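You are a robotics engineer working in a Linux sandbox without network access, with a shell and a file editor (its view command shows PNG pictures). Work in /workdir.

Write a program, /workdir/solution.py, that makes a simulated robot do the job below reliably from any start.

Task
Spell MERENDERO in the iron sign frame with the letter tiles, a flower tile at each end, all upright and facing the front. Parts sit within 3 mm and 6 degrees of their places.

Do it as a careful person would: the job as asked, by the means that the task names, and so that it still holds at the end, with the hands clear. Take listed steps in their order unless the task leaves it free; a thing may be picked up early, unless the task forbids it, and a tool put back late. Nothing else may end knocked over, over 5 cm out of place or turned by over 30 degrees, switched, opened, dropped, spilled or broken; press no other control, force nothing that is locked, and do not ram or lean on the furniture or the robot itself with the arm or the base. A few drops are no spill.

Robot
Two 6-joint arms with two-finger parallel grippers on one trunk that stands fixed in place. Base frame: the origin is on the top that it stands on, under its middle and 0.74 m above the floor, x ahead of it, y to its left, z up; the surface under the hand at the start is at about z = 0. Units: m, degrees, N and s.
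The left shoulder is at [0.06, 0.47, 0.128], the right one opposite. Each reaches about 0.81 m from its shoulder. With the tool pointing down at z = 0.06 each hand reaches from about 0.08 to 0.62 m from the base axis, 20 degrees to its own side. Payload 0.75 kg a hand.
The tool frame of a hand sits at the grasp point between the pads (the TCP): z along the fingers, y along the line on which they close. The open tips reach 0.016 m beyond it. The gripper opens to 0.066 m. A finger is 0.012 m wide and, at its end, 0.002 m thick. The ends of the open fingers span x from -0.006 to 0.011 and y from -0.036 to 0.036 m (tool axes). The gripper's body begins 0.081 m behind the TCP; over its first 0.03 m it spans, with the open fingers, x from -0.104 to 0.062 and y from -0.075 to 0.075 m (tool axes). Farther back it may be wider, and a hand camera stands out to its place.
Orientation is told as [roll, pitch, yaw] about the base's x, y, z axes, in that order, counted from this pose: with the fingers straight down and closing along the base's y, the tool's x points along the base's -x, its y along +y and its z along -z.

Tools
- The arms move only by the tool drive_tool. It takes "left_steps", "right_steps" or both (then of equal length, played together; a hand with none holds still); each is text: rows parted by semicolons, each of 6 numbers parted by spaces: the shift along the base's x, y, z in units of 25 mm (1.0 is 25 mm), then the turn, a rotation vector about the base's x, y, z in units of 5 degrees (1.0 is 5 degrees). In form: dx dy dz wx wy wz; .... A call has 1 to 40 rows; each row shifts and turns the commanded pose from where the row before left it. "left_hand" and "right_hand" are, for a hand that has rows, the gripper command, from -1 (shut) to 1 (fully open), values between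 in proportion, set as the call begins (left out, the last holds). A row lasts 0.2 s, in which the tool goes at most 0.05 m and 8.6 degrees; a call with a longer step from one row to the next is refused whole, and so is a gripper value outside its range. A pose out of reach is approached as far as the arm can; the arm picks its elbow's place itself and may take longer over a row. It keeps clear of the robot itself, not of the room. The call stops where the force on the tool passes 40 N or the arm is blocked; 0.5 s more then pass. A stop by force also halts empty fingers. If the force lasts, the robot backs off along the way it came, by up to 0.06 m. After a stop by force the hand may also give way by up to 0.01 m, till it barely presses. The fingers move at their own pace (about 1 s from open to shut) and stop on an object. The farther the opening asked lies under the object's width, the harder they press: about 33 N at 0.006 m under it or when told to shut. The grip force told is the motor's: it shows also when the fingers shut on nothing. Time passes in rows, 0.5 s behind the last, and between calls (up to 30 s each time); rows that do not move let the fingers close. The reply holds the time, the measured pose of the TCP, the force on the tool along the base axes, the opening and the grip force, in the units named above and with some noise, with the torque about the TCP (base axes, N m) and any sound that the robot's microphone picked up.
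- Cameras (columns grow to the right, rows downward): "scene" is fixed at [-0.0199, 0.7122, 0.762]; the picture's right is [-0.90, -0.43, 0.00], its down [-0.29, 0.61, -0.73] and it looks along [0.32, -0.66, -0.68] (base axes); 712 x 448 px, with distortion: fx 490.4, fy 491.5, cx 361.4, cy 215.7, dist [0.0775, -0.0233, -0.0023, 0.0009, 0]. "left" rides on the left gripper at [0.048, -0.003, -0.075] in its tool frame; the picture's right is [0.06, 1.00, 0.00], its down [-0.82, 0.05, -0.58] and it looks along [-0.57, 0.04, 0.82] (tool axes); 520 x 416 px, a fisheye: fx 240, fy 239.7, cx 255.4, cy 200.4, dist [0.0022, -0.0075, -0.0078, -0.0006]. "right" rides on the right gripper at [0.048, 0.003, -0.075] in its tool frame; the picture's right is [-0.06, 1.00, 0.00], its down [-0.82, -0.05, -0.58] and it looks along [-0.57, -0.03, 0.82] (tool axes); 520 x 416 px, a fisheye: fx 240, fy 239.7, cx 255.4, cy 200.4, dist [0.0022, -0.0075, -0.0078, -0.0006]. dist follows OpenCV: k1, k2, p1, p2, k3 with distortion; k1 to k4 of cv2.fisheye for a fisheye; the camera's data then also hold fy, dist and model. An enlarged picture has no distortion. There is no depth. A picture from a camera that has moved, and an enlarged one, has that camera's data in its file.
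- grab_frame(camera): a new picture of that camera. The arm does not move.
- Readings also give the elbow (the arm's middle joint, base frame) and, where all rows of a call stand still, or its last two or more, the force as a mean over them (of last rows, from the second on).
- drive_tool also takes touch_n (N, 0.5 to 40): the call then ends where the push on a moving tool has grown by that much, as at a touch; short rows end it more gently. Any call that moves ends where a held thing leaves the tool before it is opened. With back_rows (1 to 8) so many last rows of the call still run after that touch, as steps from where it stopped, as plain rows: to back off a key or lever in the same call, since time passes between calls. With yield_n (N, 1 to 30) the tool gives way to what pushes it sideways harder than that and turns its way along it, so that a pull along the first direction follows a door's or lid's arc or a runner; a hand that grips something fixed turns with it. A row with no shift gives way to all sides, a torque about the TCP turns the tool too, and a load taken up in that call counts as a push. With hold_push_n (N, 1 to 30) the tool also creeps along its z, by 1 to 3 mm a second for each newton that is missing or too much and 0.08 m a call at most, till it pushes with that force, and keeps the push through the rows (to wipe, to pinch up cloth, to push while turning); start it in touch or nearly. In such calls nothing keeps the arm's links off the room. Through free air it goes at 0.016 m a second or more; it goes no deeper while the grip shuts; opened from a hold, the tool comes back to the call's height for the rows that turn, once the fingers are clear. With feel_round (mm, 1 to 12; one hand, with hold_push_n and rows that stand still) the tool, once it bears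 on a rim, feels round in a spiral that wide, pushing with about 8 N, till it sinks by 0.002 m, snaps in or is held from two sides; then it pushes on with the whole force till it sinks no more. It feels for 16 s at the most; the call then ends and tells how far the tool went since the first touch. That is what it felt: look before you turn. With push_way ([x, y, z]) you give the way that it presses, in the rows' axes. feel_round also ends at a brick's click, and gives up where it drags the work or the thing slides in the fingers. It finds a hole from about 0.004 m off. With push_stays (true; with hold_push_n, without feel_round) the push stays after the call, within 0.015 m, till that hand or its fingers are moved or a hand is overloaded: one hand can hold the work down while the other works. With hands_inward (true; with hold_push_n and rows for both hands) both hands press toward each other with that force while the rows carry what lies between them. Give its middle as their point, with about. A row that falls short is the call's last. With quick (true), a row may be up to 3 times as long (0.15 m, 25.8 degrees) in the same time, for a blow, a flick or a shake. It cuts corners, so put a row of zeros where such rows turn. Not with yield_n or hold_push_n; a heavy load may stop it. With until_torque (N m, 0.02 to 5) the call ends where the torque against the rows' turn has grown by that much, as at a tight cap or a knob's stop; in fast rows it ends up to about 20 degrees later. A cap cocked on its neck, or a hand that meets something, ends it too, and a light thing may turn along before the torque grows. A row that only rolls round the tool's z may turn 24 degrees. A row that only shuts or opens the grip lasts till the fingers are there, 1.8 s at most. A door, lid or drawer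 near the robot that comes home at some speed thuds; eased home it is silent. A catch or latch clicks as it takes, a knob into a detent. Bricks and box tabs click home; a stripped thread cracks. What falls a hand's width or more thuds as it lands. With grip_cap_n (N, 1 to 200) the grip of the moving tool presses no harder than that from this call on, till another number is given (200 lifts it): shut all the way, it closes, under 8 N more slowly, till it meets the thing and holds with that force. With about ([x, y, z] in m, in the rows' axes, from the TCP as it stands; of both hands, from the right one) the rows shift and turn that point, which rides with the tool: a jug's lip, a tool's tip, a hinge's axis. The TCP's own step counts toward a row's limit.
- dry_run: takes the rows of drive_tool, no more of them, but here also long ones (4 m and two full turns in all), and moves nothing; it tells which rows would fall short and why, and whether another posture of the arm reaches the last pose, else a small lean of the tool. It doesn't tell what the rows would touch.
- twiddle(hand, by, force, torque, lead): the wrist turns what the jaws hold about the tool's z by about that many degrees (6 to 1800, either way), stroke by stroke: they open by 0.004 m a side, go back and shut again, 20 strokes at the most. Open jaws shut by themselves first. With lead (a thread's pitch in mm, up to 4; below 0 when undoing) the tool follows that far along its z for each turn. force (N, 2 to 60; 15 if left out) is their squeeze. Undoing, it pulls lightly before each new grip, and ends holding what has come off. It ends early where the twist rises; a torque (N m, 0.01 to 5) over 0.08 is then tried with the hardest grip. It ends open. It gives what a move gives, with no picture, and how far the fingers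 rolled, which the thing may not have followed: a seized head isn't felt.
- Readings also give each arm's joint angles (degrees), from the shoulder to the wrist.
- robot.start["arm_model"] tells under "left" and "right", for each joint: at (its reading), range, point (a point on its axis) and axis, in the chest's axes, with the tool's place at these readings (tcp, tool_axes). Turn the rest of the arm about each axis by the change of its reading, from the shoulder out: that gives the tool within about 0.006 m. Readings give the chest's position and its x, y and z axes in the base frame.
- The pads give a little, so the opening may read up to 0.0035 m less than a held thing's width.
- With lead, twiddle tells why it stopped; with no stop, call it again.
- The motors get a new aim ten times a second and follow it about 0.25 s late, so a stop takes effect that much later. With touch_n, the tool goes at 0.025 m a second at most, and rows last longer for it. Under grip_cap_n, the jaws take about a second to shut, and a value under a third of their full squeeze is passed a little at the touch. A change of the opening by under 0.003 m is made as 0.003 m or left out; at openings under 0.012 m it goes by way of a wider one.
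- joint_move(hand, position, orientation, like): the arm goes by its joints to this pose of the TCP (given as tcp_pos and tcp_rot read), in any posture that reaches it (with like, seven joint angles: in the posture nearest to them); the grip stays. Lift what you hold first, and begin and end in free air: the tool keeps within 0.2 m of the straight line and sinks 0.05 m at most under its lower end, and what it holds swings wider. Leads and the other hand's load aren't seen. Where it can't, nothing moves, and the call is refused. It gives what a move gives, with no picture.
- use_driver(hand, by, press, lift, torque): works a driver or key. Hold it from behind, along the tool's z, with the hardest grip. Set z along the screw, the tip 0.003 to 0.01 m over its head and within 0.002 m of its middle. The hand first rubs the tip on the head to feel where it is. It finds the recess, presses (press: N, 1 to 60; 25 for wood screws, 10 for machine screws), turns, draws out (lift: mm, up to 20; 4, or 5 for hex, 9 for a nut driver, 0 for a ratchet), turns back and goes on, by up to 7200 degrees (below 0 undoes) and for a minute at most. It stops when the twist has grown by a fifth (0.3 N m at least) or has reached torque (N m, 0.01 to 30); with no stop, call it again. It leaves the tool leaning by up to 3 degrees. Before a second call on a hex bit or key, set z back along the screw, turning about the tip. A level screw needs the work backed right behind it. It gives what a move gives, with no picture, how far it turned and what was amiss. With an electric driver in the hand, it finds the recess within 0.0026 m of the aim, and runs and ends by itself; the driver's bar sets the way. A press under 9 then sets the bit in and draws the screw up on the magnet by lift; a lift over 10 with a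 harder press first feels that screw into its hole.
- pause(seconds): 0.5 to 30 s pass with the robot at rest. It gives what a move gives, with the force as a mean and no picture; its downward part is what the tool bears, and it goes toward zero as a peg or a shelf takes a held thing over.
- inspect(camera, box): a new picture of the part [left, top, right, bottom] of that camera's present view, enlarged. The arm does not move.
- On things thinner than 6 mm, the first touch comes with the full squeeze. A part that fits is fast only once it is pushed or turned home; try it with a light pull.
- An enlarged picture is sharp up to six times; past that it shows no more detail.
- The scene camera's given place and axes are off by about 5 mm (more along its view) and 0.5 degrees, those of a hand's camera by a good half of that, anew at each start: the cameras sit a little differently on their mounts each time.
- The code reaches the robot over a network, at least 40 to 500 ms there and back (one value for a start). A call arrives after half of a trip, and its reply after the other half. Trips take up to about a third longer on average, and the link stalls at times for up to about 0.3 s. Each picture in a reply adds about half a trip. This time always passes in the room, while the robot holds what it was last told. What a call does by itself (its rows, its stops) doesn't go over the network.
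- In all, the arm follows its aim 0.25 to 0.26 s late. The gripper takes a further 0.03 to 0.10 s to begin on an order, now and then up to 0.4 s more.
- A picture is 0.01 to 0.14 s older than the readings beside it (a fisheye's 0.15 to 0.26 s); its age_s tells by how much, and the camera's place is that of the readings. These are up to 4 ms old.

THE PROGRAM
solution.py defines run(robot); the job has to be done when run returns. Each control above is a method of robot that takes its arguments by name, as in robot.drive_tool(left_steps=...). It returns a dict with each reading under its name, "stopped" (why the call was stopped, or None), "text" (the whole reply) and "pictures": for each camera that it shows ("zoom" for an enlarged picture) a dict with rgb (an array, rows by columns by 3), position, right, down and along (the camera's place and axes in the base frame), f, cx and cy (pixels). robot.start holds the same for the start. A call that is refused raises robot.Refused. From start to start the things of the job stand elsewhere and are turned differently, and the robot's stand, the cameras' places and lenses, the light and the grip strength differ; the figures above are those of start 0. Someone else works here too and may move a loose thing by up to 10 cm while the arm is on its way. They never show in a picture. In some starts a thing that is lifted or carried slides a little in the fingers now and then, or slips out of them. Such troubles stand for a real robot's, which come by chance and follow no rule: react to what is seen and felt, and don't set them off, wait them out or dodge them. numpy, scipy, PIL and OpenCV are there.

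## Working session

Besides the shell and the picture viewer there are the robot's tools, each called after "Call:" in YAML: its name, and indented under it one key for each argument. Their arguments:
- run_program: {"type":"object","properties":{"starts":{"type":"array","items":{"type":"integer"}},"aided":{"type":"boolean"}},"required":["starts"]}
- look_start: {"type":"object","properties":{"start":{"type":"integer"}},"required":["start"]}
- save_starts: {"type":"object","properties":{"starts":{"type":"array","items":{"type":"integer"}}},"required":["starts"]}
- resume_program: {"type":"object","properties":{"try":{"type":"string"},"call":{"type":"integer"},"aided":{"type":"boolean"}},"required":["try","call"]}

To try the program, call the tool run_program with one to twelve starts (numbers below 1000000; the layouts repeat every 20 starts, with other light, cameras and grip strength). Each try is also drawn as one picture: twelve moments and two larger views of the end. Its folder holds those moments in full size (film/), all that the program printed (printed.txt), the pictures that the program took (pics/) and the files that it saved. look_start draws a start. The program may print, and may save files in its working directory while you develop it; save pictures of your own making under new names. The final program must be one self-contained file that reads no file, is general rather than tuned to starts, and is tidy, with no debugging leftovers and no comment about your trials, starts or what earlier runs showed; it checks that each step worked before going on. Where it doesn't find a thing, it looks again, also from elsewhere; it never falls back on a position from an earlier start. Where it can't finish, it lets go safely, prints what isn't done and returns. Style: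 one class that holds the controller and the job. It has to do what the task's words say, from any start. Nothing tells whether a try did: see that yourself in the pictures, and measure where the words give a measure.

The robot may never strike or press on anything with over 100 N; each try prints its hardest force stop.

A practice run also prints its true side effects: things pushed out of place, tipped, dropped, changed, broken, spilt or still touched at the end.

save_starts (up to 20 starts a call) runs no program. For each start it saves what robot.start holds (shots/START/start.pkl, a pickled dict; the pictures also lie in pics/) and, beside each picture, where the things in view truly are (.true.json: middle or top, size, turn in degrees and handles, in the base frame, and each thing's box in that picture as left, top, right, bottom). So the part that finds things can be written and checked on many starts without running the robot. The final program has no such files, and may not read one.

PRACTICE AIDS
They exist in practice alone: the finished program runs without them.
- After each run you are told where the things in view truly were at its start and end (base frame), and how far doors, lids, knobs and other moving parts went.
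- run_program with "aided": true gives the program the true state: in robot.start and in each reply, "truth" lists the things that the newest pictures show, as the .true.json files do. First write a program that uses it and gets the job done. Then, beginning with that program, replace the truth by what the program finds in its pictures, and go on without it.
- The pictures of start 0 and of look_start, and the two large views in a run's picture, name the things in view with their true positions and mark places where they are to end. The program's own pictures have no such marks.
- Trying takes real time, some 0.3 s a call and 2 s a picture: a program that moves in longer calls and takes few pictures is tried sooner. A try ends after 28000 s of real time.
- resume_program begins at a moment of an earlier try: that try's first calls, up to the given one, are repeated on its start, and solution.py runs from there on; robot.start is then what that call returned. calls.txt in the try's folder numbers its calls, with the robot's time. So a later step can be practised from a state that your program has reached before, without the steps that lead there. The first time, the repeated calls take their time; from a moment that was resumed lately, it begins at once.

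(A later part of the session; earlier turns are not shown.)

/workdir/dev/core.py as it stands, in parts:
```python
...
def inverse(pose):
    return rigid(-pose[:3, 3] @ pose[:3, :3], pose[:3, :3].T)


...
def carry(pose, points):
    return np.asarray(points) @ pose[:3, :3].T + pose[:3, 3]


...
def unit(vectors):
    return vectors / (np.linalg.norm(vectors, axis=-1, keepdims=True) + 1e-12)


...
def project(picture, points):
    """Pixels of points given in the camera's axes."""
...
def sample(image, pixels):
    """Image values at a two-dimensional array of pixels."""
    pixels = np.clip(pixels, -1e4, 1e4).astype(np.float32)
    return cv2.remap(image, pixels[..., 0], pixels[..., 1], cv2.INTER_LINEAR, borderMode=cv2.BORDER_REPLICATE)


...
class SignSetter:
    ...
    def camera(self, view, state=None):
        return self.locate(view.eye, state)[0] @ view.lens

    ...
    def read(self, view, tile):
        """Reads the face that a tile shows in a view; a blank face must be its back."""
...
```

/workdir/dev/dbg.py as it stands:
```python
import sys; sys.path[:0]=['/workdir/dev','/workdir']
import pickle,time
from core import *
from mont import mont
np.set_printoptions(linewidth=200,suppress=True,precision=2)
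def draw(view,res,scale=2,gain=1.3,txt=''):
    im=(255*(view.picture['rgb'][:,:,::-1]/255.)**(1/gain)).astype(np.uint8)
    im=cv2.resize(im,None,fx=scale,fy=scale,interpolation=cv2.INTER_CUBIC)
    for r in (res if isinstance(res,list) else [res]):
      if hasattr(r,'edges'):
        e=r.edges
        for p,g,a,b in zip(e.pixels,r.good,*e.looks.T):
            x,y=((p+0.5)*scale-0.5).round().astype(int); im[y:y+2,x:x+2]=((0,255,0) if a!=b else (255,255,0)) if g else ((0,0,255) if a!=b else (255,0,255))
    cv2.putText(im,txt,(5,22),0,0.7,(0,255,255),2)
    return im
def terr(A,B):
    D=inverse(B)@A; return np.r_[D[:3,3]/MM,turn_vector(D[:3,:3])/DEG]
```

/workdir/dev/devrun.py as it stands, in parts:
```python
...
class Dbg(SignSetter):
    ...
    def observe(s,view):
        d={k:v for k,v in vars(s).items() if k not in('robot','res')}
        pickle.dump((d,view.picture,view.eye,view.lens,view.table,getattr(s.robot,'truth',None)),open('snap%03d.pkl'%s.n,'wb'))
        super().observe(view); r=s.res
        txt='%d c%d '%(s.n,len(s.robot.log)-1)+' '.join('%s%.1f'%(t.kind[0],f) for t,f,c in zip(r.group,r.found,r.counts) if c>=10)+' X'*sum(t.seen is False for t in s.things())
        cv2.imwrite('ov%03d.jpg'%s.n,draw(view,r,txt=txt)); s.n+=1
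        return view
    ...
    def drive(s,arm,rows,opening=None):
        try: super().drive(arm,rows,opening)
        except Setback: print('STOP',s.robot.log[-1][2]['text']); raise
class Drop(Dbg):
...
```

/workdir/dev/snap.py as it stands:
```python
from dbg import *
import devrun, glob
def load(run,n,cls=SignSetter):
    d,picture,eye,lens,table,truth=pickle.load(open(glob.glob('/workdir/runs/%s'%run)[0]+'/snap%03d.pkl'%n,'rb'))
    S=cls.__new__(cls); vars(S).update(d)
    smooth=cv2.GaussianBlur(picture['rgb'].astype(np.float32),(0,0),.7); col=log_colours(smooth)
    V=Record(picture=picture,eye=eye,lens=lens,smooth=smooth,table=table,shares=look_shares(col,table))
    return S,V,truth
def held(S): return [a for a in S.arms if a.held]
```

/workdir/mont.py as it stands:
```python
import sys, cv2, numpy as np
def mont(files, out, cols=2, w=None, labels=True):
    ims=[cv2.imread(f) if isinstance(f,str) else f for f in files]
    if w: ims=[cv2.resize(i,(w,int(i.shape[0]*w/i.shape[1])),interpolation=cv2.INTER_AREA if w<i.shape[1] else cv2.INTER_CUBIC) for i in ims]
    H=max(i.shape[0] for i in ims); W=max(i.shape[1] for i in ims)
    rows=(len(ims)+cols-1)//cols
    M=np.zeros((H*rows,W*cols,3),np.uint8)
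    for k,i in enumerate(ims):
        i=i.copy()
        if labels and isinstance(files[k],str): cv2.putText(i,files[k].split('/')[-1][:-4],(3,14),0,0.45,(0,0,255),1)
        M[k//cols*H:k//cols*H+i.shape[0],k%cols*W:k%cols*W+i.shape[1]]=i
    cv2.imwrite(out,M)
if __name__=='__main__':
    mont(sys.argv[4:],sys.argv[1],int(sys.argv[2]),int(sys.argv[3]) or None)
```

```bash
cd /workdir; for s in 120 122; do echo == $s; grep -v 'check \|trials\|^plan\|sink\|frame True\|witness\|load True\|hover\|down\|margin inf' runs/015_start$s/notes.txt | cut -c1-210; done
```

```text
== 120
c12/2 margin 137.0 
c20/8 MOVE * 0 left [37] True 
DROP * at [ 0.23 -0.16  0.17]
STOP clock: 55.4
left_tcp_pos: [0.2351, -0.1488, 0.1987]
left_tcp_rot: [-3.4, -40.0, -96.0]
left_contact_force: [9.3, -22.2, 3.9]
left_mean force: [9.98, -22.29, 3.53]
left_torque: [0.2, 0.13, -0.1]
left_gripper_width: 0.0
left_grasp_force: 22.8
left_joint angles: [67.9, 38.3, 0.0, 46.9, 23.6, 61.8, -34.4]
left_elbow: [0.1481, 0.2552, 0.3268]
right_tcp_pos: [0.307, -0.5302, 0.2591]
right_tcp_rot: [-0.3, -1.4, -1.0]
right_contact_force: [-3.2, 0.4, -1.8]
right_mean force: [-2.88, 1.01, -2.56]
right_torque: [-0.15, -0.18, -0.01]
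right_gripper_width: 0.0661
right_grasp_force: 0.1
right_joint angles: [-13.7, -20.5, 0.0, 104.9, 0.0, 94.2, -12.7]
right_elbow: [0.012, -0.458, 0.4298]
left joints allow a turn about the tool's z of: [140.0, -210.0]
chest position: [-0.0001, -0.0001, 0.1279]
chest axes: [[1.0, 0.0, 0.0], [0.0, 1.0, 0.0], [0.0, 0.0, 1.0]]
Setback: the left arm stopped: a tile slipped out of its fingers.
spots [[0.2, -0.23, 0.02], [0.2, -0.3, 0.02], [0.295, 0.465, 0.02], [0.285, -0.405, 0.02]]
c70/23 stray 3 True 0.88 [ 195.9  -215.56   37.27] [ 0.02  0.   -1.  ] 
c74/25 identify True 0.92 1.0 [0.5  0.34 0.54 0.4  0.35 0.39 0.88] [-0.01 -0.    1.  ] 
c74/25 MOVE * 0 right [2] True 
c100/33 seated True 0.96 0.89 [-0.19  0.25 -0.37] TRUE-est [-0.11  1.3   0.56] tilt 180 rel [-0.62  1.2   0.87] esttilt [0.13 0.26]
c100/33 MOVE D 6 right [3] True 
DROP D at [ 0.26 -0.37  0.12]
STOP clock: 177.0
left_tcp_pos: [0.2904, 0.5277, 0.2612]
left_tcp_rot: [-1.9, 1.5, 2.7]
left_contact_force: [8.2, 1.7, 3.1]
left_mean force: [7.2, 1.44, 2.97]
left_torque: [0.16, -0.18, 0.03]
left_gripper_width: 0.0661
left_grasp_force: 0.0
left_joint angles: [-15.3, -21.5, 0.0, 105.5, 1.5, 97.9, -12.5]
left_elbow: [0.0071, 0.456, 0.4289]
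right_tcp_pos: [0.2599, -0.3617, 0.1504]
right_tcp_rot: [0.6, -18.6, -91.4]
right_contact_force: [2.9, 1.7, -4.7]
right_mean force: [2.19, 1.42, -5.46]
right_torque: [0.24, -0.09, 0.02]
right_gripper_width: 0.0
right_grasp_force: 22.8
right_joint angles: [40.7, -15.3, 0.0, 123.5, -14.1, 84.3, 134.9]
right_elbow: [0.0439, -0.484, 0.4329]
right joints allow a turn about the tool's z of: [40.0, -310.0]
chest position: [-0.0001, -0.0001, 0.1279]
chest axes: [[1.0, 0.0, 0.0], [0.0, 1.0, 0.0], [0.0, 0.0, 1.0]]
Setback: the right arm stopped: a tile slipped out of its fingers.
spots [[0.265, -0.41, 0.02], [0.27, -0.48, 0.02], [0.295, 0.47, 0.02], [0.375, 0.295, 0.02]]
   TRUE stray [0.259, -0.383, 0.034] 68 -90.0
c155/50 stray 3 True 0.98 [ 256.81 -386.14   36.76] [-0.91 -0.03 -0.4 ] 
c159/52 identify True 1.0 1.0 [0. 0. 0. 0. 0. 0. 0.] [ 0.92 -0.04  0.39] TRUE-est [ 2.39 -2.26 -0.16] tilt 68 rel [-0.15  1.35  0.81] esttilt [-52.36  -6.45]
c163/54 identify True 1.0 1.0 [0. 0. 0. 0. 0. 0. 0.] [ 0.92 -0.04  0.39] TRUE-est [ 2.61 -2.24 -0.36] tilt 68 rel [0.07 1.46 0.58] esttilt [-52.34  -6.52]
c167/56 identify True 1.0 1.0 [0. 0. 0. 0. 0. 0. 0.] [ 0.92 -0.04  0.39] TRUE-est [ 2.64 -2.27 -0.38] tilt 68 rel [0.13 1.44 0.56] esttilt [-52.34  -6.51]
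c167/56 MOVE None None right [35] False 
c190/62 stood True 0.99 1.0 TRUE-est [0.48 2.57 0.5 ] tilt 0 rel [0.94 0.25 0.7 ] esttilt [-0.07  0.03]
c195/64 identify True 1.0 1.0 [0. 0. 0. 0. 0. 0. 0.] [-0. -0.  1.] TRUE-est [-0.21  2.19  0.46] tilt 0 rel [ 0.2  -0.17  0.61] esttilt [-0.17  0.06]
c200/66 identify True 0.94 1.0 [0.44 0.47 0.66 0.37 0.9  0.79 0.47] [-0. -0.  1.] TRUE-est [0.03 2.52 0.44] tilt 0 rel [0.49 0.17 0.54] esttilt [-0.29  0.09]
c200/66 MOVE D 6 left [34] True 
c228/74 seated True 1.0 1.0 [ 0.06  0.13 -0.35] TRUE-est [0.65 3.15 0.81] tilt 0 rel [-0.57  0.28  0.85] esttilt [-0.05 -0.35]
c228/74 MOVE E 4 right [2] True 
DROP E at [ 0.26 -0.32  0.12]
STOP clock: 386.7
left_tcp_pos: [0.2918, 0.5279, 0.2605]
left_tcp_rot: [-2.0, 1.4, 2.8]
left_contact_force: [6.4, 1.6, 2.3]
left_mean force: [7.31, 1.49, 3.02]
left_torque: [0.07, -0.19, -0.01]
left_gripper_width: 0.0178
left_grasp_force: 0.0
left_joint angles: [-15.4, -21.2, 0.0, 105.4, 1.6, 97.7, -12.4]
left_elbow: [0.0091, 0.456, 0.4291]
right_tcp_pos: [0.2595, -0.3131, 0.1509]
right_tcp_rot: [1.0, -8.9, -91.3]
right_contact_force: [2.6, 2.3, -4.9]
right_mean force: [2.05, 2.92, -5.29]
right_torque: [0.06, -0.18, 0.03]
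right_gripper_width: 0.0
right_grasp_force: 22.9
right_joint angles: [43.7, -14.1, 0.0, 120.6, -7.1, 79.2, 136.5]
right_elbow: [0.0489, -0.4809, 0.4329]
right joints allow a turn about the tool's z of: [30.0, -310.0]
chest position: [-0.0001, -0.0001, 0.1279]
chest axes: [[1.0, 0.0, 0.0], [0.0, 1.0, 0.0], [0.0, 0.0, 1.0]]
Setback: the right arm stopped: a tile slipped out of its fingers.
spots [[0.265, -0.335, 0.02], [0.285, -0.4, 0.02], [0.295, 0.465, 0.02], [0.375, -0.395, 0.02]]
   TRUE stray [0.26, -0.315, 0.042] 0 -90.0
c283/91 stray 3 True 1.0 [ 256.94 -317.89   44.89] [-0.02 -0.03 -1.  ] 
c287/93 identify True 0.99 0.97 [0. 0. 0. 0. 0. 0. 0.] [-0.    0.01  1.  ] TRUE-est [ 2.19 -1.77 -0.49] tilt 0 rel [-0.05  1.12 -0.09] esttilt [-0.3   0.66]
c291/95 identify True 0.61 1.0 [0.21 0.93 0.56 0.29 0.43 0.33 0.31] [-0.    0.01  1.  ] TRUE-est [ 2.2  -1.84 -0.42] tilt 0 rel [-0.06  1.06 -0.03] esttilt [-0.27  0.56]
c291/95 MOVE E 2 right [2] True 
c317/103 seated True 1.0 1.0 [ 0.05 -0.13  0.28] TRUE-est [0.3  1.01 0.  ] tilt 0 rel [-0.63  0.07  0.22] esttilt [0.11 0.33]
c317/103 MOVE E 4 right [2] True 
DROP E at [ 0.36 -0.29  0.18]
STOP clock: 526.5
left_tcp_pos: [0.0386, 0.1705, 0.2562]
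left_tcp_rot: [-0.2, -13.7, -46.3]
left_contact_force: [0.8, -1.2, 0.2]
left_mean force: [-0.13, -1.37, 0.33]
left_torque: [0.01, 0.06, -0.01]
left_gripper_width: 0.0661
left_grasp_force: 0.0
left_joint angles: [101.4, -16.7, 0.0, 103.4, -11.1, 85.3, 55.2]
left_elbow: [0.0661, 0.4991, 0.4321]
right_tcp_pos: [0.3632, -0.2892, 0.209]
right_tcp_rot: [0.4, -7.9, -79.5]
right_contact_force: [-7.0, -4.9, -2.3]
right_mean force: [-6.3, -5.12, -2.46]
right_torque: [-0.01, 0.08, 0.04]
right_gripper_width: 0.0
right_grasp_force: 22.5
right_joint angles: [35.0, 0.6, 0.0, 93.3, -7.3, 88.9, 114.7]
right_elbow: [0.111, -0.434, 0.4271]
right joints allow a turn about the tool's z of: [60.0, -290.0]
chest position: [-0.0001, -0.0001, 0.1279]
chest axes: [[1.0, 0.0, 0.0], [0.0, 1.0, 0.0], [0.0, 0.0, 1.0]]
Setback: the right arm stopped: a tile slipped out of its fingers.
spots [[0.385, -0.38, 0.02], [0.255, -0.4, 0.02], [0.26, 0.46, 0.02], [0.375, 0.295, 0.02]]
   TRUE stray [0.37, -0.348, 0.034] 90 46.0
c370/120 stray 3 True 1.0 [ 367.06 -351.44   33.02] [-1.   -0.02 -0.01] 
c374/122 identify True 1.0 1.0 [0. 0. 0. 0. 0. 0. 0.] [ 1.   -0.02  0.01] TRUE-est [ 4.25 -2.07  0.7 ] tilt 90 rel [-0.19  0.41  0.99] esttilt [-50.72 -26.66]
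c379/124 identify True 0.93 0.8 [0. 0. 0. 0. 0. 0. 0.] [-1.    0.03  0.01] TRUE-est [ 4.26 -2.17  0.79] tilt 90 rel [-0.21  0.3   1.1 ] esttilt [-50.81 -26.48]
c383/126 identify True 0.98 1.0 [0.35 0.85 0.65 0.4  0.51 0.33 0.51] [-1.    0.02  0.01] TRUE-est [ 4.27 -2.18  0.77] tilt 90 rel [-0.2   0.3   1.07] esttilt [-50.84 -26.42]
c383/126 MOVE E 7 right [5] True 
c410/134 seated True 1.0 1.0 [-0.08  0.02 -0.12] TRUE-est [1.72 3.87 0.58] tilt 0 rel [-0.1  -0.34  0.62] esttilt [ 0.37 -0.25]
c410/134 MOVE E 4 left [34] True 
== 122
c12/2 margin 67.99999999999997 
c20/8 MOVE M 1 right [36] True 
DROP M at [0.26 0.07 0.21]
STOP clock: 43.4
left_tcp_pos: [0.1739, 0.3801, 0.2102]
left_tcp_rot: [-0.2, -22.1, -1.4]
left_contact_force: [0.9, -0.8, 1.6]
left_mean force: [0.67, -1.43, 0.3]
left_torque: [-0.05, 0.0, 0.0]
left_gripper_width: 0.0659
left_grasp_force: 0.2
left_joint angles: [65.9, -52.6, 0.0, 135.4, -19.7, 87.3, 63.6]
left_elbow: [-0.023, 0.6541, 0.3579]
right_tcp_pos: [0.2609, 0.0745, 0.2301]
right_tcp_rot: [7.2, -27.2, 74.6]
right_contact_force: [-7.6, -17.3, -7.7]
right_mean force: [-8.44, -17.42, -7.51]
right_torque: [0.12, -0.18, -0.07]
right_gripper_width: 0.0
right_grasp_force: 25.7
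right_joint angles: [66.0, 28.8, 0.0, 52.7, 11.6, 73.0, -11.3]
right_elbow: [0.1401, -0.29, 0.362]
right joints allow a turn about the tool's z of: [180.0, -160.0]
chest position: [0.0001, -0.0, 0.128]
chest axes: [[1.0, 0.0, 0.0], [0.0, 1.0, 0.0], [0.0, 0.0, 1.0]]
Setback: the right arm stopped: a tile slipped out of its fingers.
spots [[0.235, -0.035, 0.02], [0.27, 0.445, 0.02], [0.255, -0.395, 0.02], [0.27, -0.25, 0.02]]
   TRUE stray [0.241, -0.019, 0.004] 90 -16.0
c72/23 stray 3 True 1.0 [241.24 -19.69   8.02] [-0.02 -1.    0.09] 
c76/25 identify True 0.87 0.51 [0. 0. 0. 0. 0. 0. 0.] [0.01 1.   0.08] TRUE-est [-0.13 -0.69 -2.65] tilt 90 rel [ 1.41 -0.09 -2.51] esttilt [57.05 -2.84]
c76/25 MOVE * 10 left [5] True 
DROP * at [ 0.14 -0.18  0.17]
STOP clock: 141.3
left_tcp_pos: [0.1462, -0.1695, 0.2052]
left_tcp_rot: [-1.0, -41.8, -103.6]
left_contact_force: [5.3, -19.4, 4.4]
left_mean force: [4.71, -19.65, 4.16]
left_torque: [0.27, -0.02, -0.07]
left_gripper_width: 0.0
left_grasp_force: 25.3
left_joint angles: [76.7, 36.4, 0.0, 49.9, 22.0, 57.6, -33.2]
left_elbow: [0.1119, 0.2501, 0.334]
right_tcp_pos: [0.2988, -0.5171, 0.2625]
right_tcp_rot: [6.0, -1.9, -2.9]
right_contact_force: [6.7, -1.7, 2.6]
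right_mean force: [6.04, -1.3, 2.33]
right_torque: [-0.02, -0.22, -0.07]
right_gripper_width: 0.0659
right_grasp_force: 0.1
right_joint angles: [-16.3, -22.0, 0.0, 105.8, 6.3, 95.8, -12.8]
right_elbow: [0.005, -0.4539, 0.428]
left joints allow a turn about the tool's z of: [140.0, -200.0]
chest position: [0.0001, -0.0, 0.128]
chest axes: [[1.0, 0.0, 0.0], [0.0, 1.0, 0.0], [0.0, 0.0, 1.0]]
Setback: the left arm stopped: a tile slipped out of its fingers.
Setback: the frame was not found.
Setback: the frame was not found.
spots [[0.255, -0.275, 0.02], [0.26, 0.415, 0.02], [0.26, -0.395, 0.02], [0.235, 0.305, 0.02]]
   TRUE stray [0.146, -0.173, 0.098] 14 -103.0
c178/59 MOVE O 9 left [4] True 
DROP O at [0.32 0.23 0.23]
STOP clock: 293.0
left_tcp_pos: [0.3168, 0.237, 0.2654]
left_tcp_rot: [-0.1, -27.9, -96.0]
left_contact_force: [-6.4, 4.5, -4.8]
left_mean force: [-6.86, 4.44, -4.61]
left_torque: [-0.02, 0.12, -0.05]
left_gripper_width: 0.0
left_grasp_force: 25.9
left_joint angles: [27.7, -10.9, 0.0, 99.3, 26.1, 81.6, -70.0]
left_elbow: [0.0619, 0.469, 0.4343]
right_tcp_pos: [0.2219, -0.4488, 0.2017]
right_tcp_rot: [1.4, -31.1, 49.1]
right_contact_force: [0.8, 0.3, -0.1]
right_mean force: [1.36, -0.39, 0.27]
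right_torque: [-0.01, 0.02, -0.03]
right_gripper_width: 0.0659
right_grasp_force: 0.1
right_joint angles: [-31.4, -48.4, 0.0, 138.2, 30.9, 86.7, -81.8]
right_elbow: [-0.098, -0.3739, 0.3721]
left joints allow a turn about the tool's z of: [100.0, -240.0]
chest position: [0.0001, -0.0, 0.128]
chest axes: [[1.0, 0.0, 0.0], [0.0, 1.0, 0.0], [0.0, 0.0, 1.0]]
Setback: the left arm stopped: a tile slipped out of its fingers.
spots [[0.37, 0.315, 0.02], [0.345, 0.38, 0.02], [0.26, 0.41, 0.02], [0.27, 0.315, 0.02]]
   TRUE stray [0.146, -0.173, 0.098] 14 -103.0
   TRUE stray [0.364, 0.295, 0.004] 90 -36.0
   TRUE stray [0.347, 0.36, 0.004] 90 -3.0
c243/82 stray 3 True 0.85 [349.82 355.63  15.89] [-0.24 -0.95  0.19] 
c247/84 identify True 0.53 0.84 [0.54 0.14 0.5  0.43 0.35 0.4  0.88] [-0.23 -0.96  0.15] TRUE-est [-3.3  -2.26 -8.68] tilt 90 rel [-1.66 -0.38 -8.16] esttilt [54.69 14.71]
c259/91 stray 3 True 0.97 [363.12 292.28   7.67] [-0.03 -1.    0.09] 
c263/93 identify True 0.81 1.0 [0.44 0.34 0.49 0.36 0.78 0.93 0.52] [-0.03 -1.    0.09] TRUE-est [-3.29  0.5  -2.91] tilt 90 rel [-1.56  1.93 -2.43] esttilt [-52.34  22.77]
c287/106 stray 2 True 0.76 [277.91 290.22  36.03] [ 0.08 -0.31 -0.95] 
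c291/108 identify False 0.01 0.08 [0. 0. 0. 0. 0. 0. 0.] [-0.08 -0.31  0.95] TRUE-est [-16.2  -73.64   5.95] tilt 0 rel [-15.57 -72.26   6.38] esttilt [18.42 -0.34]
c295/110 identify False 0.01 0.1 [0. 0. 0. 0. 0. 0. 0.] [-0.08 -0.31  0.95] TRUE-est [-16.17 -73.63   5.95] tilt 0 rel [-15.56 -72.25   6.39] esttilt [18.42 -0.33]
c299/112 identify False 0.03 0.19 [0. 0. 0. 0. 0. 0. 0.] [-0.08 -0.31  0.95] TRUE-est [-16.17 -73.64   5.95] tilt 0 rel [-15.56 -72.25   6.4 ] esttilt [18.42 -0.33]
c299/112 MOVE E 4 right [34] True 
DROP E at [ 0.32 -0.26  0.19]
STOP clock: 463.2
left_tcp_pos: [0.2633, 0.336, 0.227]
left_tcp_rot: [-0.7, -18.2, -71.3]
left_contact_force: [1.4, -0.2, -0.5]
left_mean force: [1.71, 0.06, -1.18]
left_torque: [-0.02, 0.06, -0.05]
left_gripper_width: 0.0655
left_grasp_force: 0.1
left_joint angles: [21.8, -30.3, 0.0, 120.4, 14.5, 78.8, -51.1]
left_elbow: [-0.0328, 0.5069, 0.4171]
right_tcp_pos: [0.321, -0.2515, 0.2263]
right_tcp_rot: [4.2, -14.2, 83.4]
right_contact_force: [-8.4, -4.9, -5.5]
right_mean force: [-7.96, -5.29, -5.41]
right_torque: [0.12, -0.09, 0.02]
right_gripper_width: 0.0
right_grasp_force: 25.7
right_joint angles: [31.9, -7.8, 0.0, 100.5, 13.8, 81.9, -53.3]
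right_elbow: [0.0751, -0.4601, 0.4331]
right joints allow a turn about the tool's z of: [220.0, -120.0]
chest position: [0.0001, -0.0, 0.128]
chest axes: [[1.0, 0.0, 0.0], [0.0, 1.0, 0.0], [0.0, 0.0, 1.0]]
Setback: the right arm stopped: a tile slipped out of its fingers.
spots [[0.27, 0.31, 0.02], [0.345, 0.335, 0.02], [0.335, -0.32, 0.02], [0.24, -0.26, 0.02]]
   TRUE stray [0.146, -0.173, 0.098] 14 -103.0
   TRUE stray [0.338, -0.319, 0.018] 90 -171.0
   TRUE stray [0.347, 0.36, 0.004] 90 -3.0
c364/135 stray 3 True 0.93 [346.99 358.12   6.14] [-0.3   0.95  0.02] 
c368/137 identify True 0.96 0.89 [0.54 0.11 0.52 0.47 0.38 0.41 0.91] [ 0.28 -0.96 -0.01] TRUE-est [-1.84 -0.37 -1.89] tilt 90 rel [ 0.07  1.33 -1.65] esttilt [56.37 10.27]
c392/150 stray 3 True 0.89 [ 333.29 -316.96   27.25] [-0.96  0.22 -0.16] 
c396/152 identify True 0.65 0.72 [0. 0. 0. 0. 0. 0. 0.] [0.97 0.21 0.13] TRUE-est [ 0.16  0.99 -3.67] tilt 90 rel [ 3.07 -1.08 -4.4 ] esttilt [-50.38 -26.25]
c400/154 identify True 0.77 0.67 [0. 0. 0. 0. 0. 0. 0.] [0.97 0.21 0.13] TRUE-est [ 0.21  0.79 -3.48] tilt 90 rel [ 3.12 -1.25 -4.2 ] esttilt [-50.43 -26.18]
c404/156 identify True 0.78 0.67 [0. 0. 0. 0. 0. 0. 0.] [0.97 0.21 0.13] TRUE-est [ 0.23  0.75 -3.42] tilt 90 rel [ 3.14 -1.28 -4.14] esttilt [-50.46 -26.11]
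c416/162 MOVE O 9 left [25] False 
c438/168 stood True 1.0 1.0 TRUE-est [-1.5   0.94  0.03] tilt 90 rel [ 1.22  0.61 -0.18] esttilt [ 55.01 -16.02]
c438/168 MOVE O 9 right [23] True 
c458/174 load False 0.4 0.59 slid [ 0.15 -0.38 -7.16] [-0.02] 
Setback: the held tile was not seen.
Not done: * in slot 1, M in slot 2, E in slot 3, R in slot 4, E in slot 5, N in slot 6, D in slot 7, E in slot 8, R in slot 9, O in slot 10, * in slot 11.
```

```bash
cd /workdir; sed -i "s/print('STOP',s.robot.log\[-1\]\[2\]\['text'\])/print('STOP',s.robot.log[-1][2]['stopped'])/" dev/devrun.py; cat > dev/nt.sh <<'EOF'
#!/bin/bash
for s in "$@"; do echo == $s; grep -v 'check \|trials\|^plan\|sink\|frame True\|witness\|load True\|hover\|down\|margin inf\|^left\|^right\|^chest\|^STOP clock\|STOP None\|slipped out' /workdir/runs/$s/notes.txt | sed 's/ esttilt.*//; s/ rel .*//; s/\[0. 0. 0. 0. 0. 0. 0.\]/-/' | cut -c1-170; done
EOF
chmod +x dev/nt.sh; dev/nt.sh 015_start125 015_start128; cd runs/015_start122; python3 /workdir/mont.py /workdir/pics/a.png 4 480 ov023.jpg ov025.jpg ov038.jpg ov039.jpg ov04[0-1].jpg ov17[34].jpg ws*_0.jpg | head -0;  grep -n 'margin\|frame was' notes.txt
```

```text
== 015_start125
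c12/2 margin 78.99999999999997 
c20/8 MOVE N 5 left [34] True 
DROP N at [0.25 0.29 0.21]
spots [[0.25, 0.21, 0.02], [0.2, 0.28, 0.02], [0.205, 0.395, 0.02], [0.275, -0.45, 0.02]]
   TRUE stray [0.203, 0.272, 0.041] 14 -90.0
   TRUE stray [0.23, 0.201, 0.004] 90 134.0
c82/29 stray 3 True 0.91 [235.42 201.13   3.88] [ 0.07 -1.    0.06] 
c87/31 identify True 0.7 0.62 [0.59 0.26 0.54 0.93 0.45 0.35 0.48] [ 0.06 -1.    0.07] TRUE-est [-1.99  5.13 -1.4 ] tilt 90
c99/38 stray 3 True 1.0 [210.55 270.37  43.15] [-0.01 -0.28 -0.96] 
c103/40 identify True 0.99 1.0 - [-0.01  0.27  0.96] TRUE-est [-2.34  6.7  -1.91] tilt 14
c107/42 identify True 0.69 0.86 [0.3  0.89 0.56 0.27 0.38 0.33 0.43] [-0.01  0.25  0.97] TRUE-est [-1.72  5.47 -1.06] tilt 14
c107/42 MOVE E 7 left [2] True 
c133/50 seated True 1.0 1.0 [ 0.33 -0.01  0.21] TRUE-est [-2.78  5.69  0.39] tilt 0
c133/50 MOVE N 5 right [22] True 
c160/58 seated True 1.0 1.0 [ 0.22 -0.32 -0.02] TRUE-est [-2.46  6.2   0.56] tilt 0
c160/58 MOVE D 6 right [2] True 
DROP D at [ 0.29 -0.05  0.2 ]
spots [[0.3, -0.145, 0.02], [0.24, -0.44, 0.02], [0.21, 0.255, 0.02], [0.28, 0.255, 0.02]]
   TRUE stray [0.27, -0.143, 0.004] 90 90.0
c217/75 stray 3 True 1.0 [ 276.62 -143.53    3.6 ] [ 0.04 -1.   -0.01] 
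c221/77 identify True 0.99 1.0 [ 0.45  0.49  0.63  0.38  0.89 -0.21 -0.55] [ 0.05 -1.   -0.01] TRUE-est [-3.28  6.41 -0.55] tilt 90
c221/77 MOVE D 6 right [26] False 
c242/83 stood True 0.99 1.0 TRUE-est [-1.03  6.29  0.01] tilt 90
c242/83 MOVE D 6 right [55] True 
c254/86 frame None 1.0 1.0 
c268/91 seated True 1.0 1.0 [ 0.01  0.22 -0.1 ] TRUE-est [-2.26  6.59  0.58] tilt 0
c268/91 MOVE R 8 left [34] True 
DROP R at [0.33 0.31 0.18]
spots [[0.35, 0.225, 0.02], [0.31, 0.28, 0.02], [0.235, 0.26, 0.02], [0.31, 0.4, 0.02]]
   TRUE stray [0.356, 0.252, 0.004] 90 173.0
   TRUE stray [0.303, 0.273, 0.041] 14 -90.0
c334/114 stray 3 True 0.99 [361.09 250.32   6.67] [-0.12 -0.99 -0.  ] 
c338/116 identify True 1.0 1.0 [0.46 0.59 0.94 0.43 0.62 0.41 0.48] [ 0.13 -0.99 -0.01] TRUE-est [-1.15  4.7  -1.75] tilt 90
c350/123 stray 3 True 1.0 [307.62 269.34  40.2 ] [ 0.06 -0.21 -0.98] 
c354/125 identify True 0.85 0.36 - [0.01 0.23 0.97] TRUE-est [-1.23  5.4  -0.02] tilt 14
c358/127 identify True 1.0 1.0 [0.43 0.37 0.56 0.42 0.33 0.36 0.86] [0.01 0.23 0.97] TRUE-est [-1.34  5.37 -0.15] tilt 14
c358/127 MOVE * 0 left [34] False 
c380/133 stood True 0.99 1.0 TRUE-est [-1.99  5.69  0.47] tilt 0
c380/133 MOVE * 0 right [1] True 
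c408/141 seated True 1.0 1.0 [0.08 0.06 0.22] TRUE-est [-2.34  6.9   0.45] tilt 0
c408/141 MOVE O 9 left [2] True 
DROP O at [0.22 0.32 0.18]
spots [[0.18, 0.285, 0.02], [0.245, 0.26, 0.02], [0.3, 0.395, 0.02], [0.24, -0.44, 0.02]]
   TRUE stray [0.179, 0.271, 0.012] 90 1.0
c461/158 stray 3 True 1.0 [183.25 269.98  13.2 ] [ 0.47 -0.88 -0.  ] 
c465/160 identify True 1.0 1.0 - [ 0.48  0.88 -0.01] TRUE-est [-1.61  3.5  -2.17] tilt 90
c465/160 MOVE * 10 left [33] True 
== 015_start128
c13/2 margin 96.50000000000003 
c21/8 MOVE M 1 right [35] True 
DROP M at [ 0.34 -0.25  0.22]
spots [[0.345, -0.33, 0.02], [0.41, -0.31, 0.02], [0.3, -0.495, 0.02], [0.405, -0.38, 0.02]]
   TRUE stray [0.369, -0.32, 0.014] 84 105.0
c76/25 stray 3 True 0.92 [ 366.76 -318.98   15.27] [-0.34  0.94 -0.02] 
c80/27 identify True 0.81 0.48 [0.93 0.16 0.5  0.47 0.48 0.53 0.58] [-0.34 -0.94  0.02] TRUE-est [ 1.33  2.25 -1.26] tilt 84
c84/29 identify True 0.63 0.42 [0.93 0.16 0.5  0.47 0.48 0.53 0.58] [-0.34 -0.94  0.02] TRUE-est [ 1.39  1.98 -1.52] tilt 84
c88/31 identify True 0.99 0.99 [0.94 0.16 0.5  0.56 0.46 0.53 0.57] [-0.35 -0.94  0.02] TRUE-est [ 1.4   1.86 -1.53] tilt 84
c88/31 MOVE M 1 right [26] False 
c110/37 stood True 1.0 1.0 TRUE-est [0.78 0.12 0.01] tilt 90
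c110/37 MOVE M 1 right [23] True 
c132/44 again [ 1.1  -0.84 50.66] 
c141/45 seated True 1.0 1.0 [-0.1  -0.31  0.22] TRUE-est [0.87 0.04 0.35] tilt 0
c141/45 MOVE N 5 left [3] True 
DROP N at [0.27 0.33 0.12]
spots [[0.225, 0.34, 0.02], [0.395, -0.37, 0.02], [0.335, -0.4, 0.02], [0.285, -0.505, 0.02]]
   TRUE stray [0.216, 0.332, 0.013] 104 -89.0
   TRUE stray [0.367, -0.363, 0.041] 14 -90.0
c209/68 stray 3 True 1.0 [217.48 334.89  13.22] [-0.17 -0.96 -0.24] 
c213/70 identify True 0.96 0.99 - [-0.17  0.96  0.24] TRUE-est [ 2.65 -1.57 -0.27] tilt 104
c225/77 stray 3 True 0.96 [ 367.04 -364.21   39.87] [-0.03 -0.17 -0.99] 
c229/79 identify True 0.99 1.0 [0.44 0.57 0.91 0.46 0.64 0.44 0.48] [ 0.01 -0.23  0.97] TRUE-est [-0.43  1.3  -0.51] tilt 14
c229/79 MOVE None None left [13] False 
c251/85 stood True 0.96 1.0 TRUE-est [ 1.45 -0.01 -0.01] tilt 90
c256/87 identify True 0.86 1.0 - [-0.  1.  0.] TRUE-est [ 0.53 -0.69 -0.06] tilt 90
c256/87 MOVE R 8 right [33] True 
c276/94 again [-0.07 -0.55 50.21] 
c283/95 seated True 1.0 1.0 [ 0.19 -0.19 -0.15] TRUE-est [0.03 1.54 0.58] tilt 0
c283/95 MOVE R 3 left [2] True 
DROP R at [0.28 0.   0.17]
spots [[0.3, 0.065, 0.02], [0.21, -0.01, 0.02], [0.285, -0.5, 0.02], [0.335, -0.35, 0.02]]
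   TRUE stray [0.28, 0.002, 0.066] 0 -83.0
c342/114 stray 3 True 1.0 [278.63   3.79  66.52] [-0.08  0.04 -1.  ] 
c347/116 identify True 0.72 1.0 - [0.07 0.04 1.  ] TRUE-est [2.39 1.52 0.8 ] tilt 0
c352/118 identify True 1.0 1.0 - [0.06 0.03 1.  ] TRUE-est [2.21 1.31 0.84] tilt 0
c356/120 identify True 1.0 1.0 - [0.06 0.03 1.  ] TRUE-est [2.1  1.25 0.82] tilt 0
c356/120 MOVE None None left [15] False 
c380/126 stood True 0.99 1.0 TRUE-est [-0.05  0.39  0.51] tilt 180
c385/128 identify True 0.99 1.0 [ 0.59  0.22  0.48  0.92  0.44 -0.61 -0.58] [-0.  0. -1.] TRUE-est [1.06 0.72 0.52] tilt 180
c385/128 MOVE None None left [34] False 
c407/134 stood True 1.0 1.0 TRUE-est [0.37 1.45 0.5 ] tilt 0
c412/136 identify True 0.97 1.0 - [-0. -0.  1.] TRUE-est [0.51 1.69 0.52] tilt 0
c417/138 identify True 0.99 1.0 [0.45 0.61 0.94 0.45 0.65 0.47 0.48] [-0. -0.  1.] TRUE-est [0.22 1.4  0.41] tilt 0
c417/138 MOVE R 3 right [34] True 
c446/146 seated True 0.99 1.0 [0.02 0.23 0.09] TRUE-est [-0.36  0.8   0.4 ] tilt 0
c446/146 MOVE N 5 left [43] False 
c468/152 stood True 0.98 0.92 TRUE-est [ 0.33  2.8  -0.02] tilt 90
c468/152 MOVE N 5 right [15] False 
c491/158 stood True 0.99 0.98 TRUE-est [0.59 0.95 0.5 ] tilt 0
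c491/158 MOVE N 5 right [34] True 
c517/166 seated True 1.0 1.0 [-0.06 -0.2  -0.11] TRUE-est [0.38 0.69 0.62] tilt 0
c517/166 MOVE E 4 right [34] True 
DROP E at [ 0.36 -0.16  0.18]
spots [[0.365, -0.23, 0.02], [0.305, -0.49, 0.02], [0.33, -0.38, 0.02], [0.305, 0.205, 0.02]]
   TRUE stray [0.369, -0.244, 0.018] 90 -172.0
c575/185 stray 3 True 1.0 [ 366.87 -244.69   17.84] [-1.   -0.03 -0.01] 
c579/187 identify True 0.99 1.0 - [-1.    0.04  0.  ] TRUE-est [-0.78  1.97 -0.25] tilt 90
c583/189 identify True 0.55 0.53 [0.27 0.75 0.45 0.32 0.47 0.38 0.42] [-1.    0.03 -0.  ] TRUE-est [-0.94  1.57 -0.89] tilt 90
c583/189 MOVE E 4 right [34] True 
1:c12/2 margin 67.99999999999997 
28:c44/10 margin inf 
63:Setback: the frame was not found.
64:Setback: the frame was not found.
65:c112/27 margin inf 
98:c201/61 margin inf 
149:c322/114 margin inf 
```

View /workdir/pics/a.png

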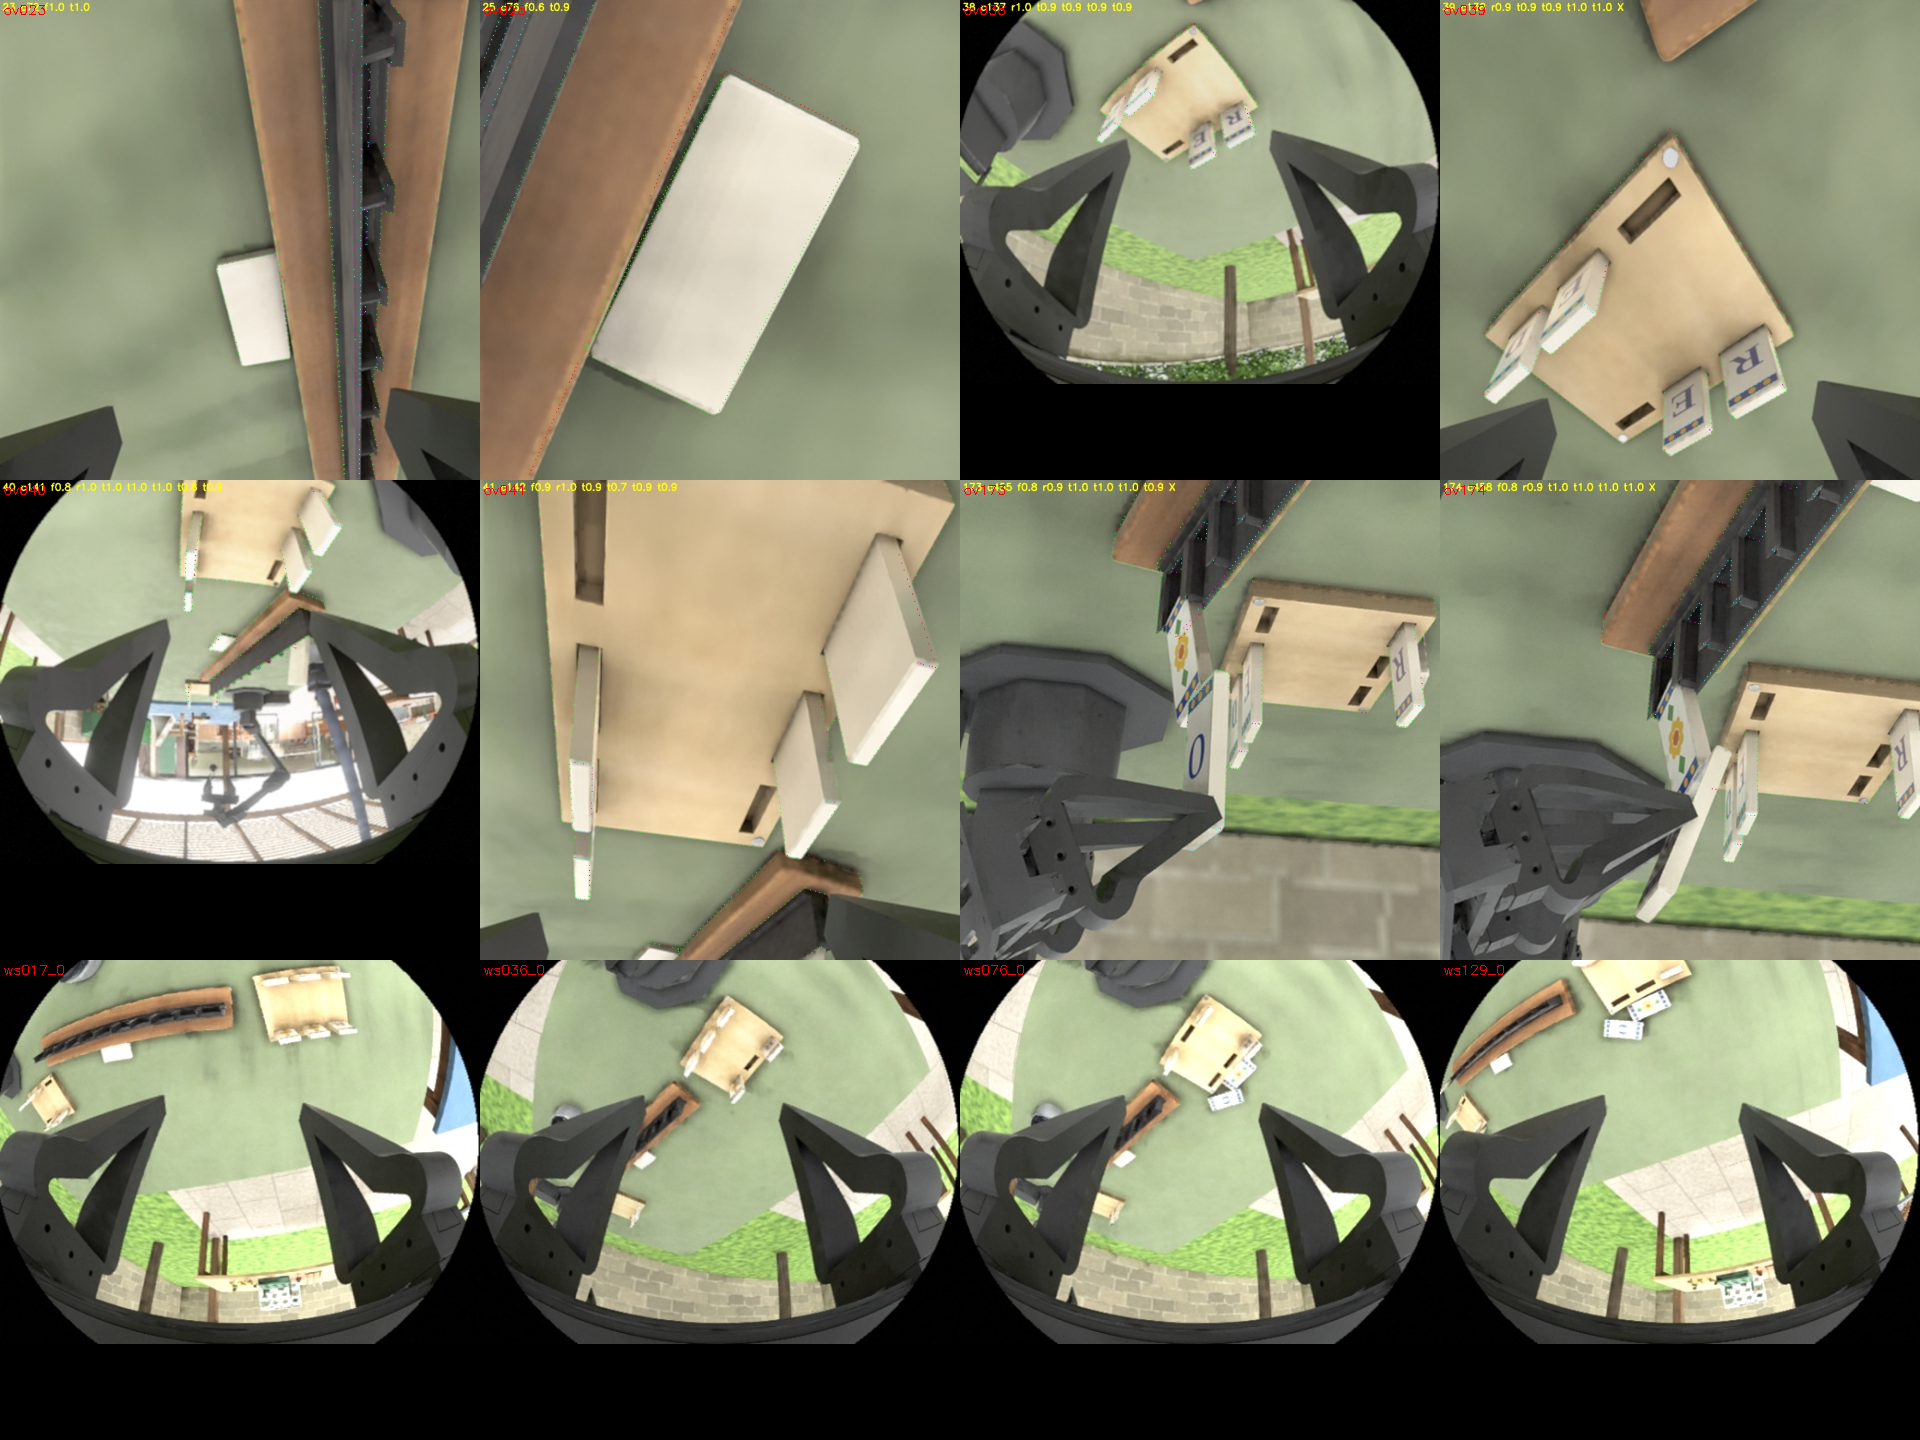

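```bash
cd /workdir/dev && cat > t32.py <<'EOF'
from snap import *
import os,re,collections
grid=np.array([[(x,-4,z) for x in np.arange(-19,19.01,.2)] for z in np.arange(39,-39.01,-.2)])*MM
acc=collections.defaultdict(list); offs=collections.defaultdict(list)
for run in sorted(os.listdir('/workdir/runs')):
    if run[:3] not in ('014',): continue
    ns=[int(m.group(1)) for m in re.finditer(r'c\d+/(\d+) load',open('/workdir/runs/%s/notes.txt'%run).read())]
    for n in ns:
        S,V,T=load(run,n); t=held(S)[0].held
        if t.letter not in 'O*': continue
        pose=S.pose(t); cam=S.camera(V)
        d=unit(carry(inverse(pose),cam[:3,3]))
        if d[1]>-.6: continue
        S.observe(V); pose=S.pose(t); cam=S.camera(V)
        im=sample(V.picture['rgb'].astype(np.float32),project(V.picture,carry(inverse(cam),carry(pose,grid))))
        acc[t.letter].append(im/np.median(im[250:330,20:170],(0,1))*200)
ims=[]
for k,v in acc.items():
    m=np.percentile(v,75,axis=0).clip(0,255).astype(np.uint8)[...,::-1]; print(k,len(v)); ims+=[m,m[::-1,::-1],np.clip(128+m.astype(int)-m[::-1,::-1],0,255).astype(np.uint8)]
cv2.imwrite('/workdir/pics/a.png',cv2.resize(np.hstack(ims),None,fx=1.5,fy=1.5))
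log=pickle.load(open('/workdir/runs/014_start117/log.pkl','rb'))
for c in range(38,54): print(c,log[c][0],log[c][2].get('left_contact_force'))
EOF
python3 t32.py
```

```text
* 18
O 10
38 inspect None
39 inspect None
40 drive_tool [7.8, -21.4, 4.6]
41 drive_tool [-3.5, 8.2, 5.8]
42 drive_tool [6.0, -19.2, 4.6]
43 pause [6.0, -19.2, 3.9]
44 inspect None
45 inspect None
46 drive_tool [3.9, -12.0, 13.8]
47 drive_tool [2.6, -9.8, 17.0]
48 drive_tool [4.6, -16.0, 2.0]
49 pause [4.1, -12.8, 0.6]
50 inspect None
51 inspect None
52 drive_tool [3.5, -11.0, 15.2]
53 drive_tool [2.8, -10.3, 15.6]
```

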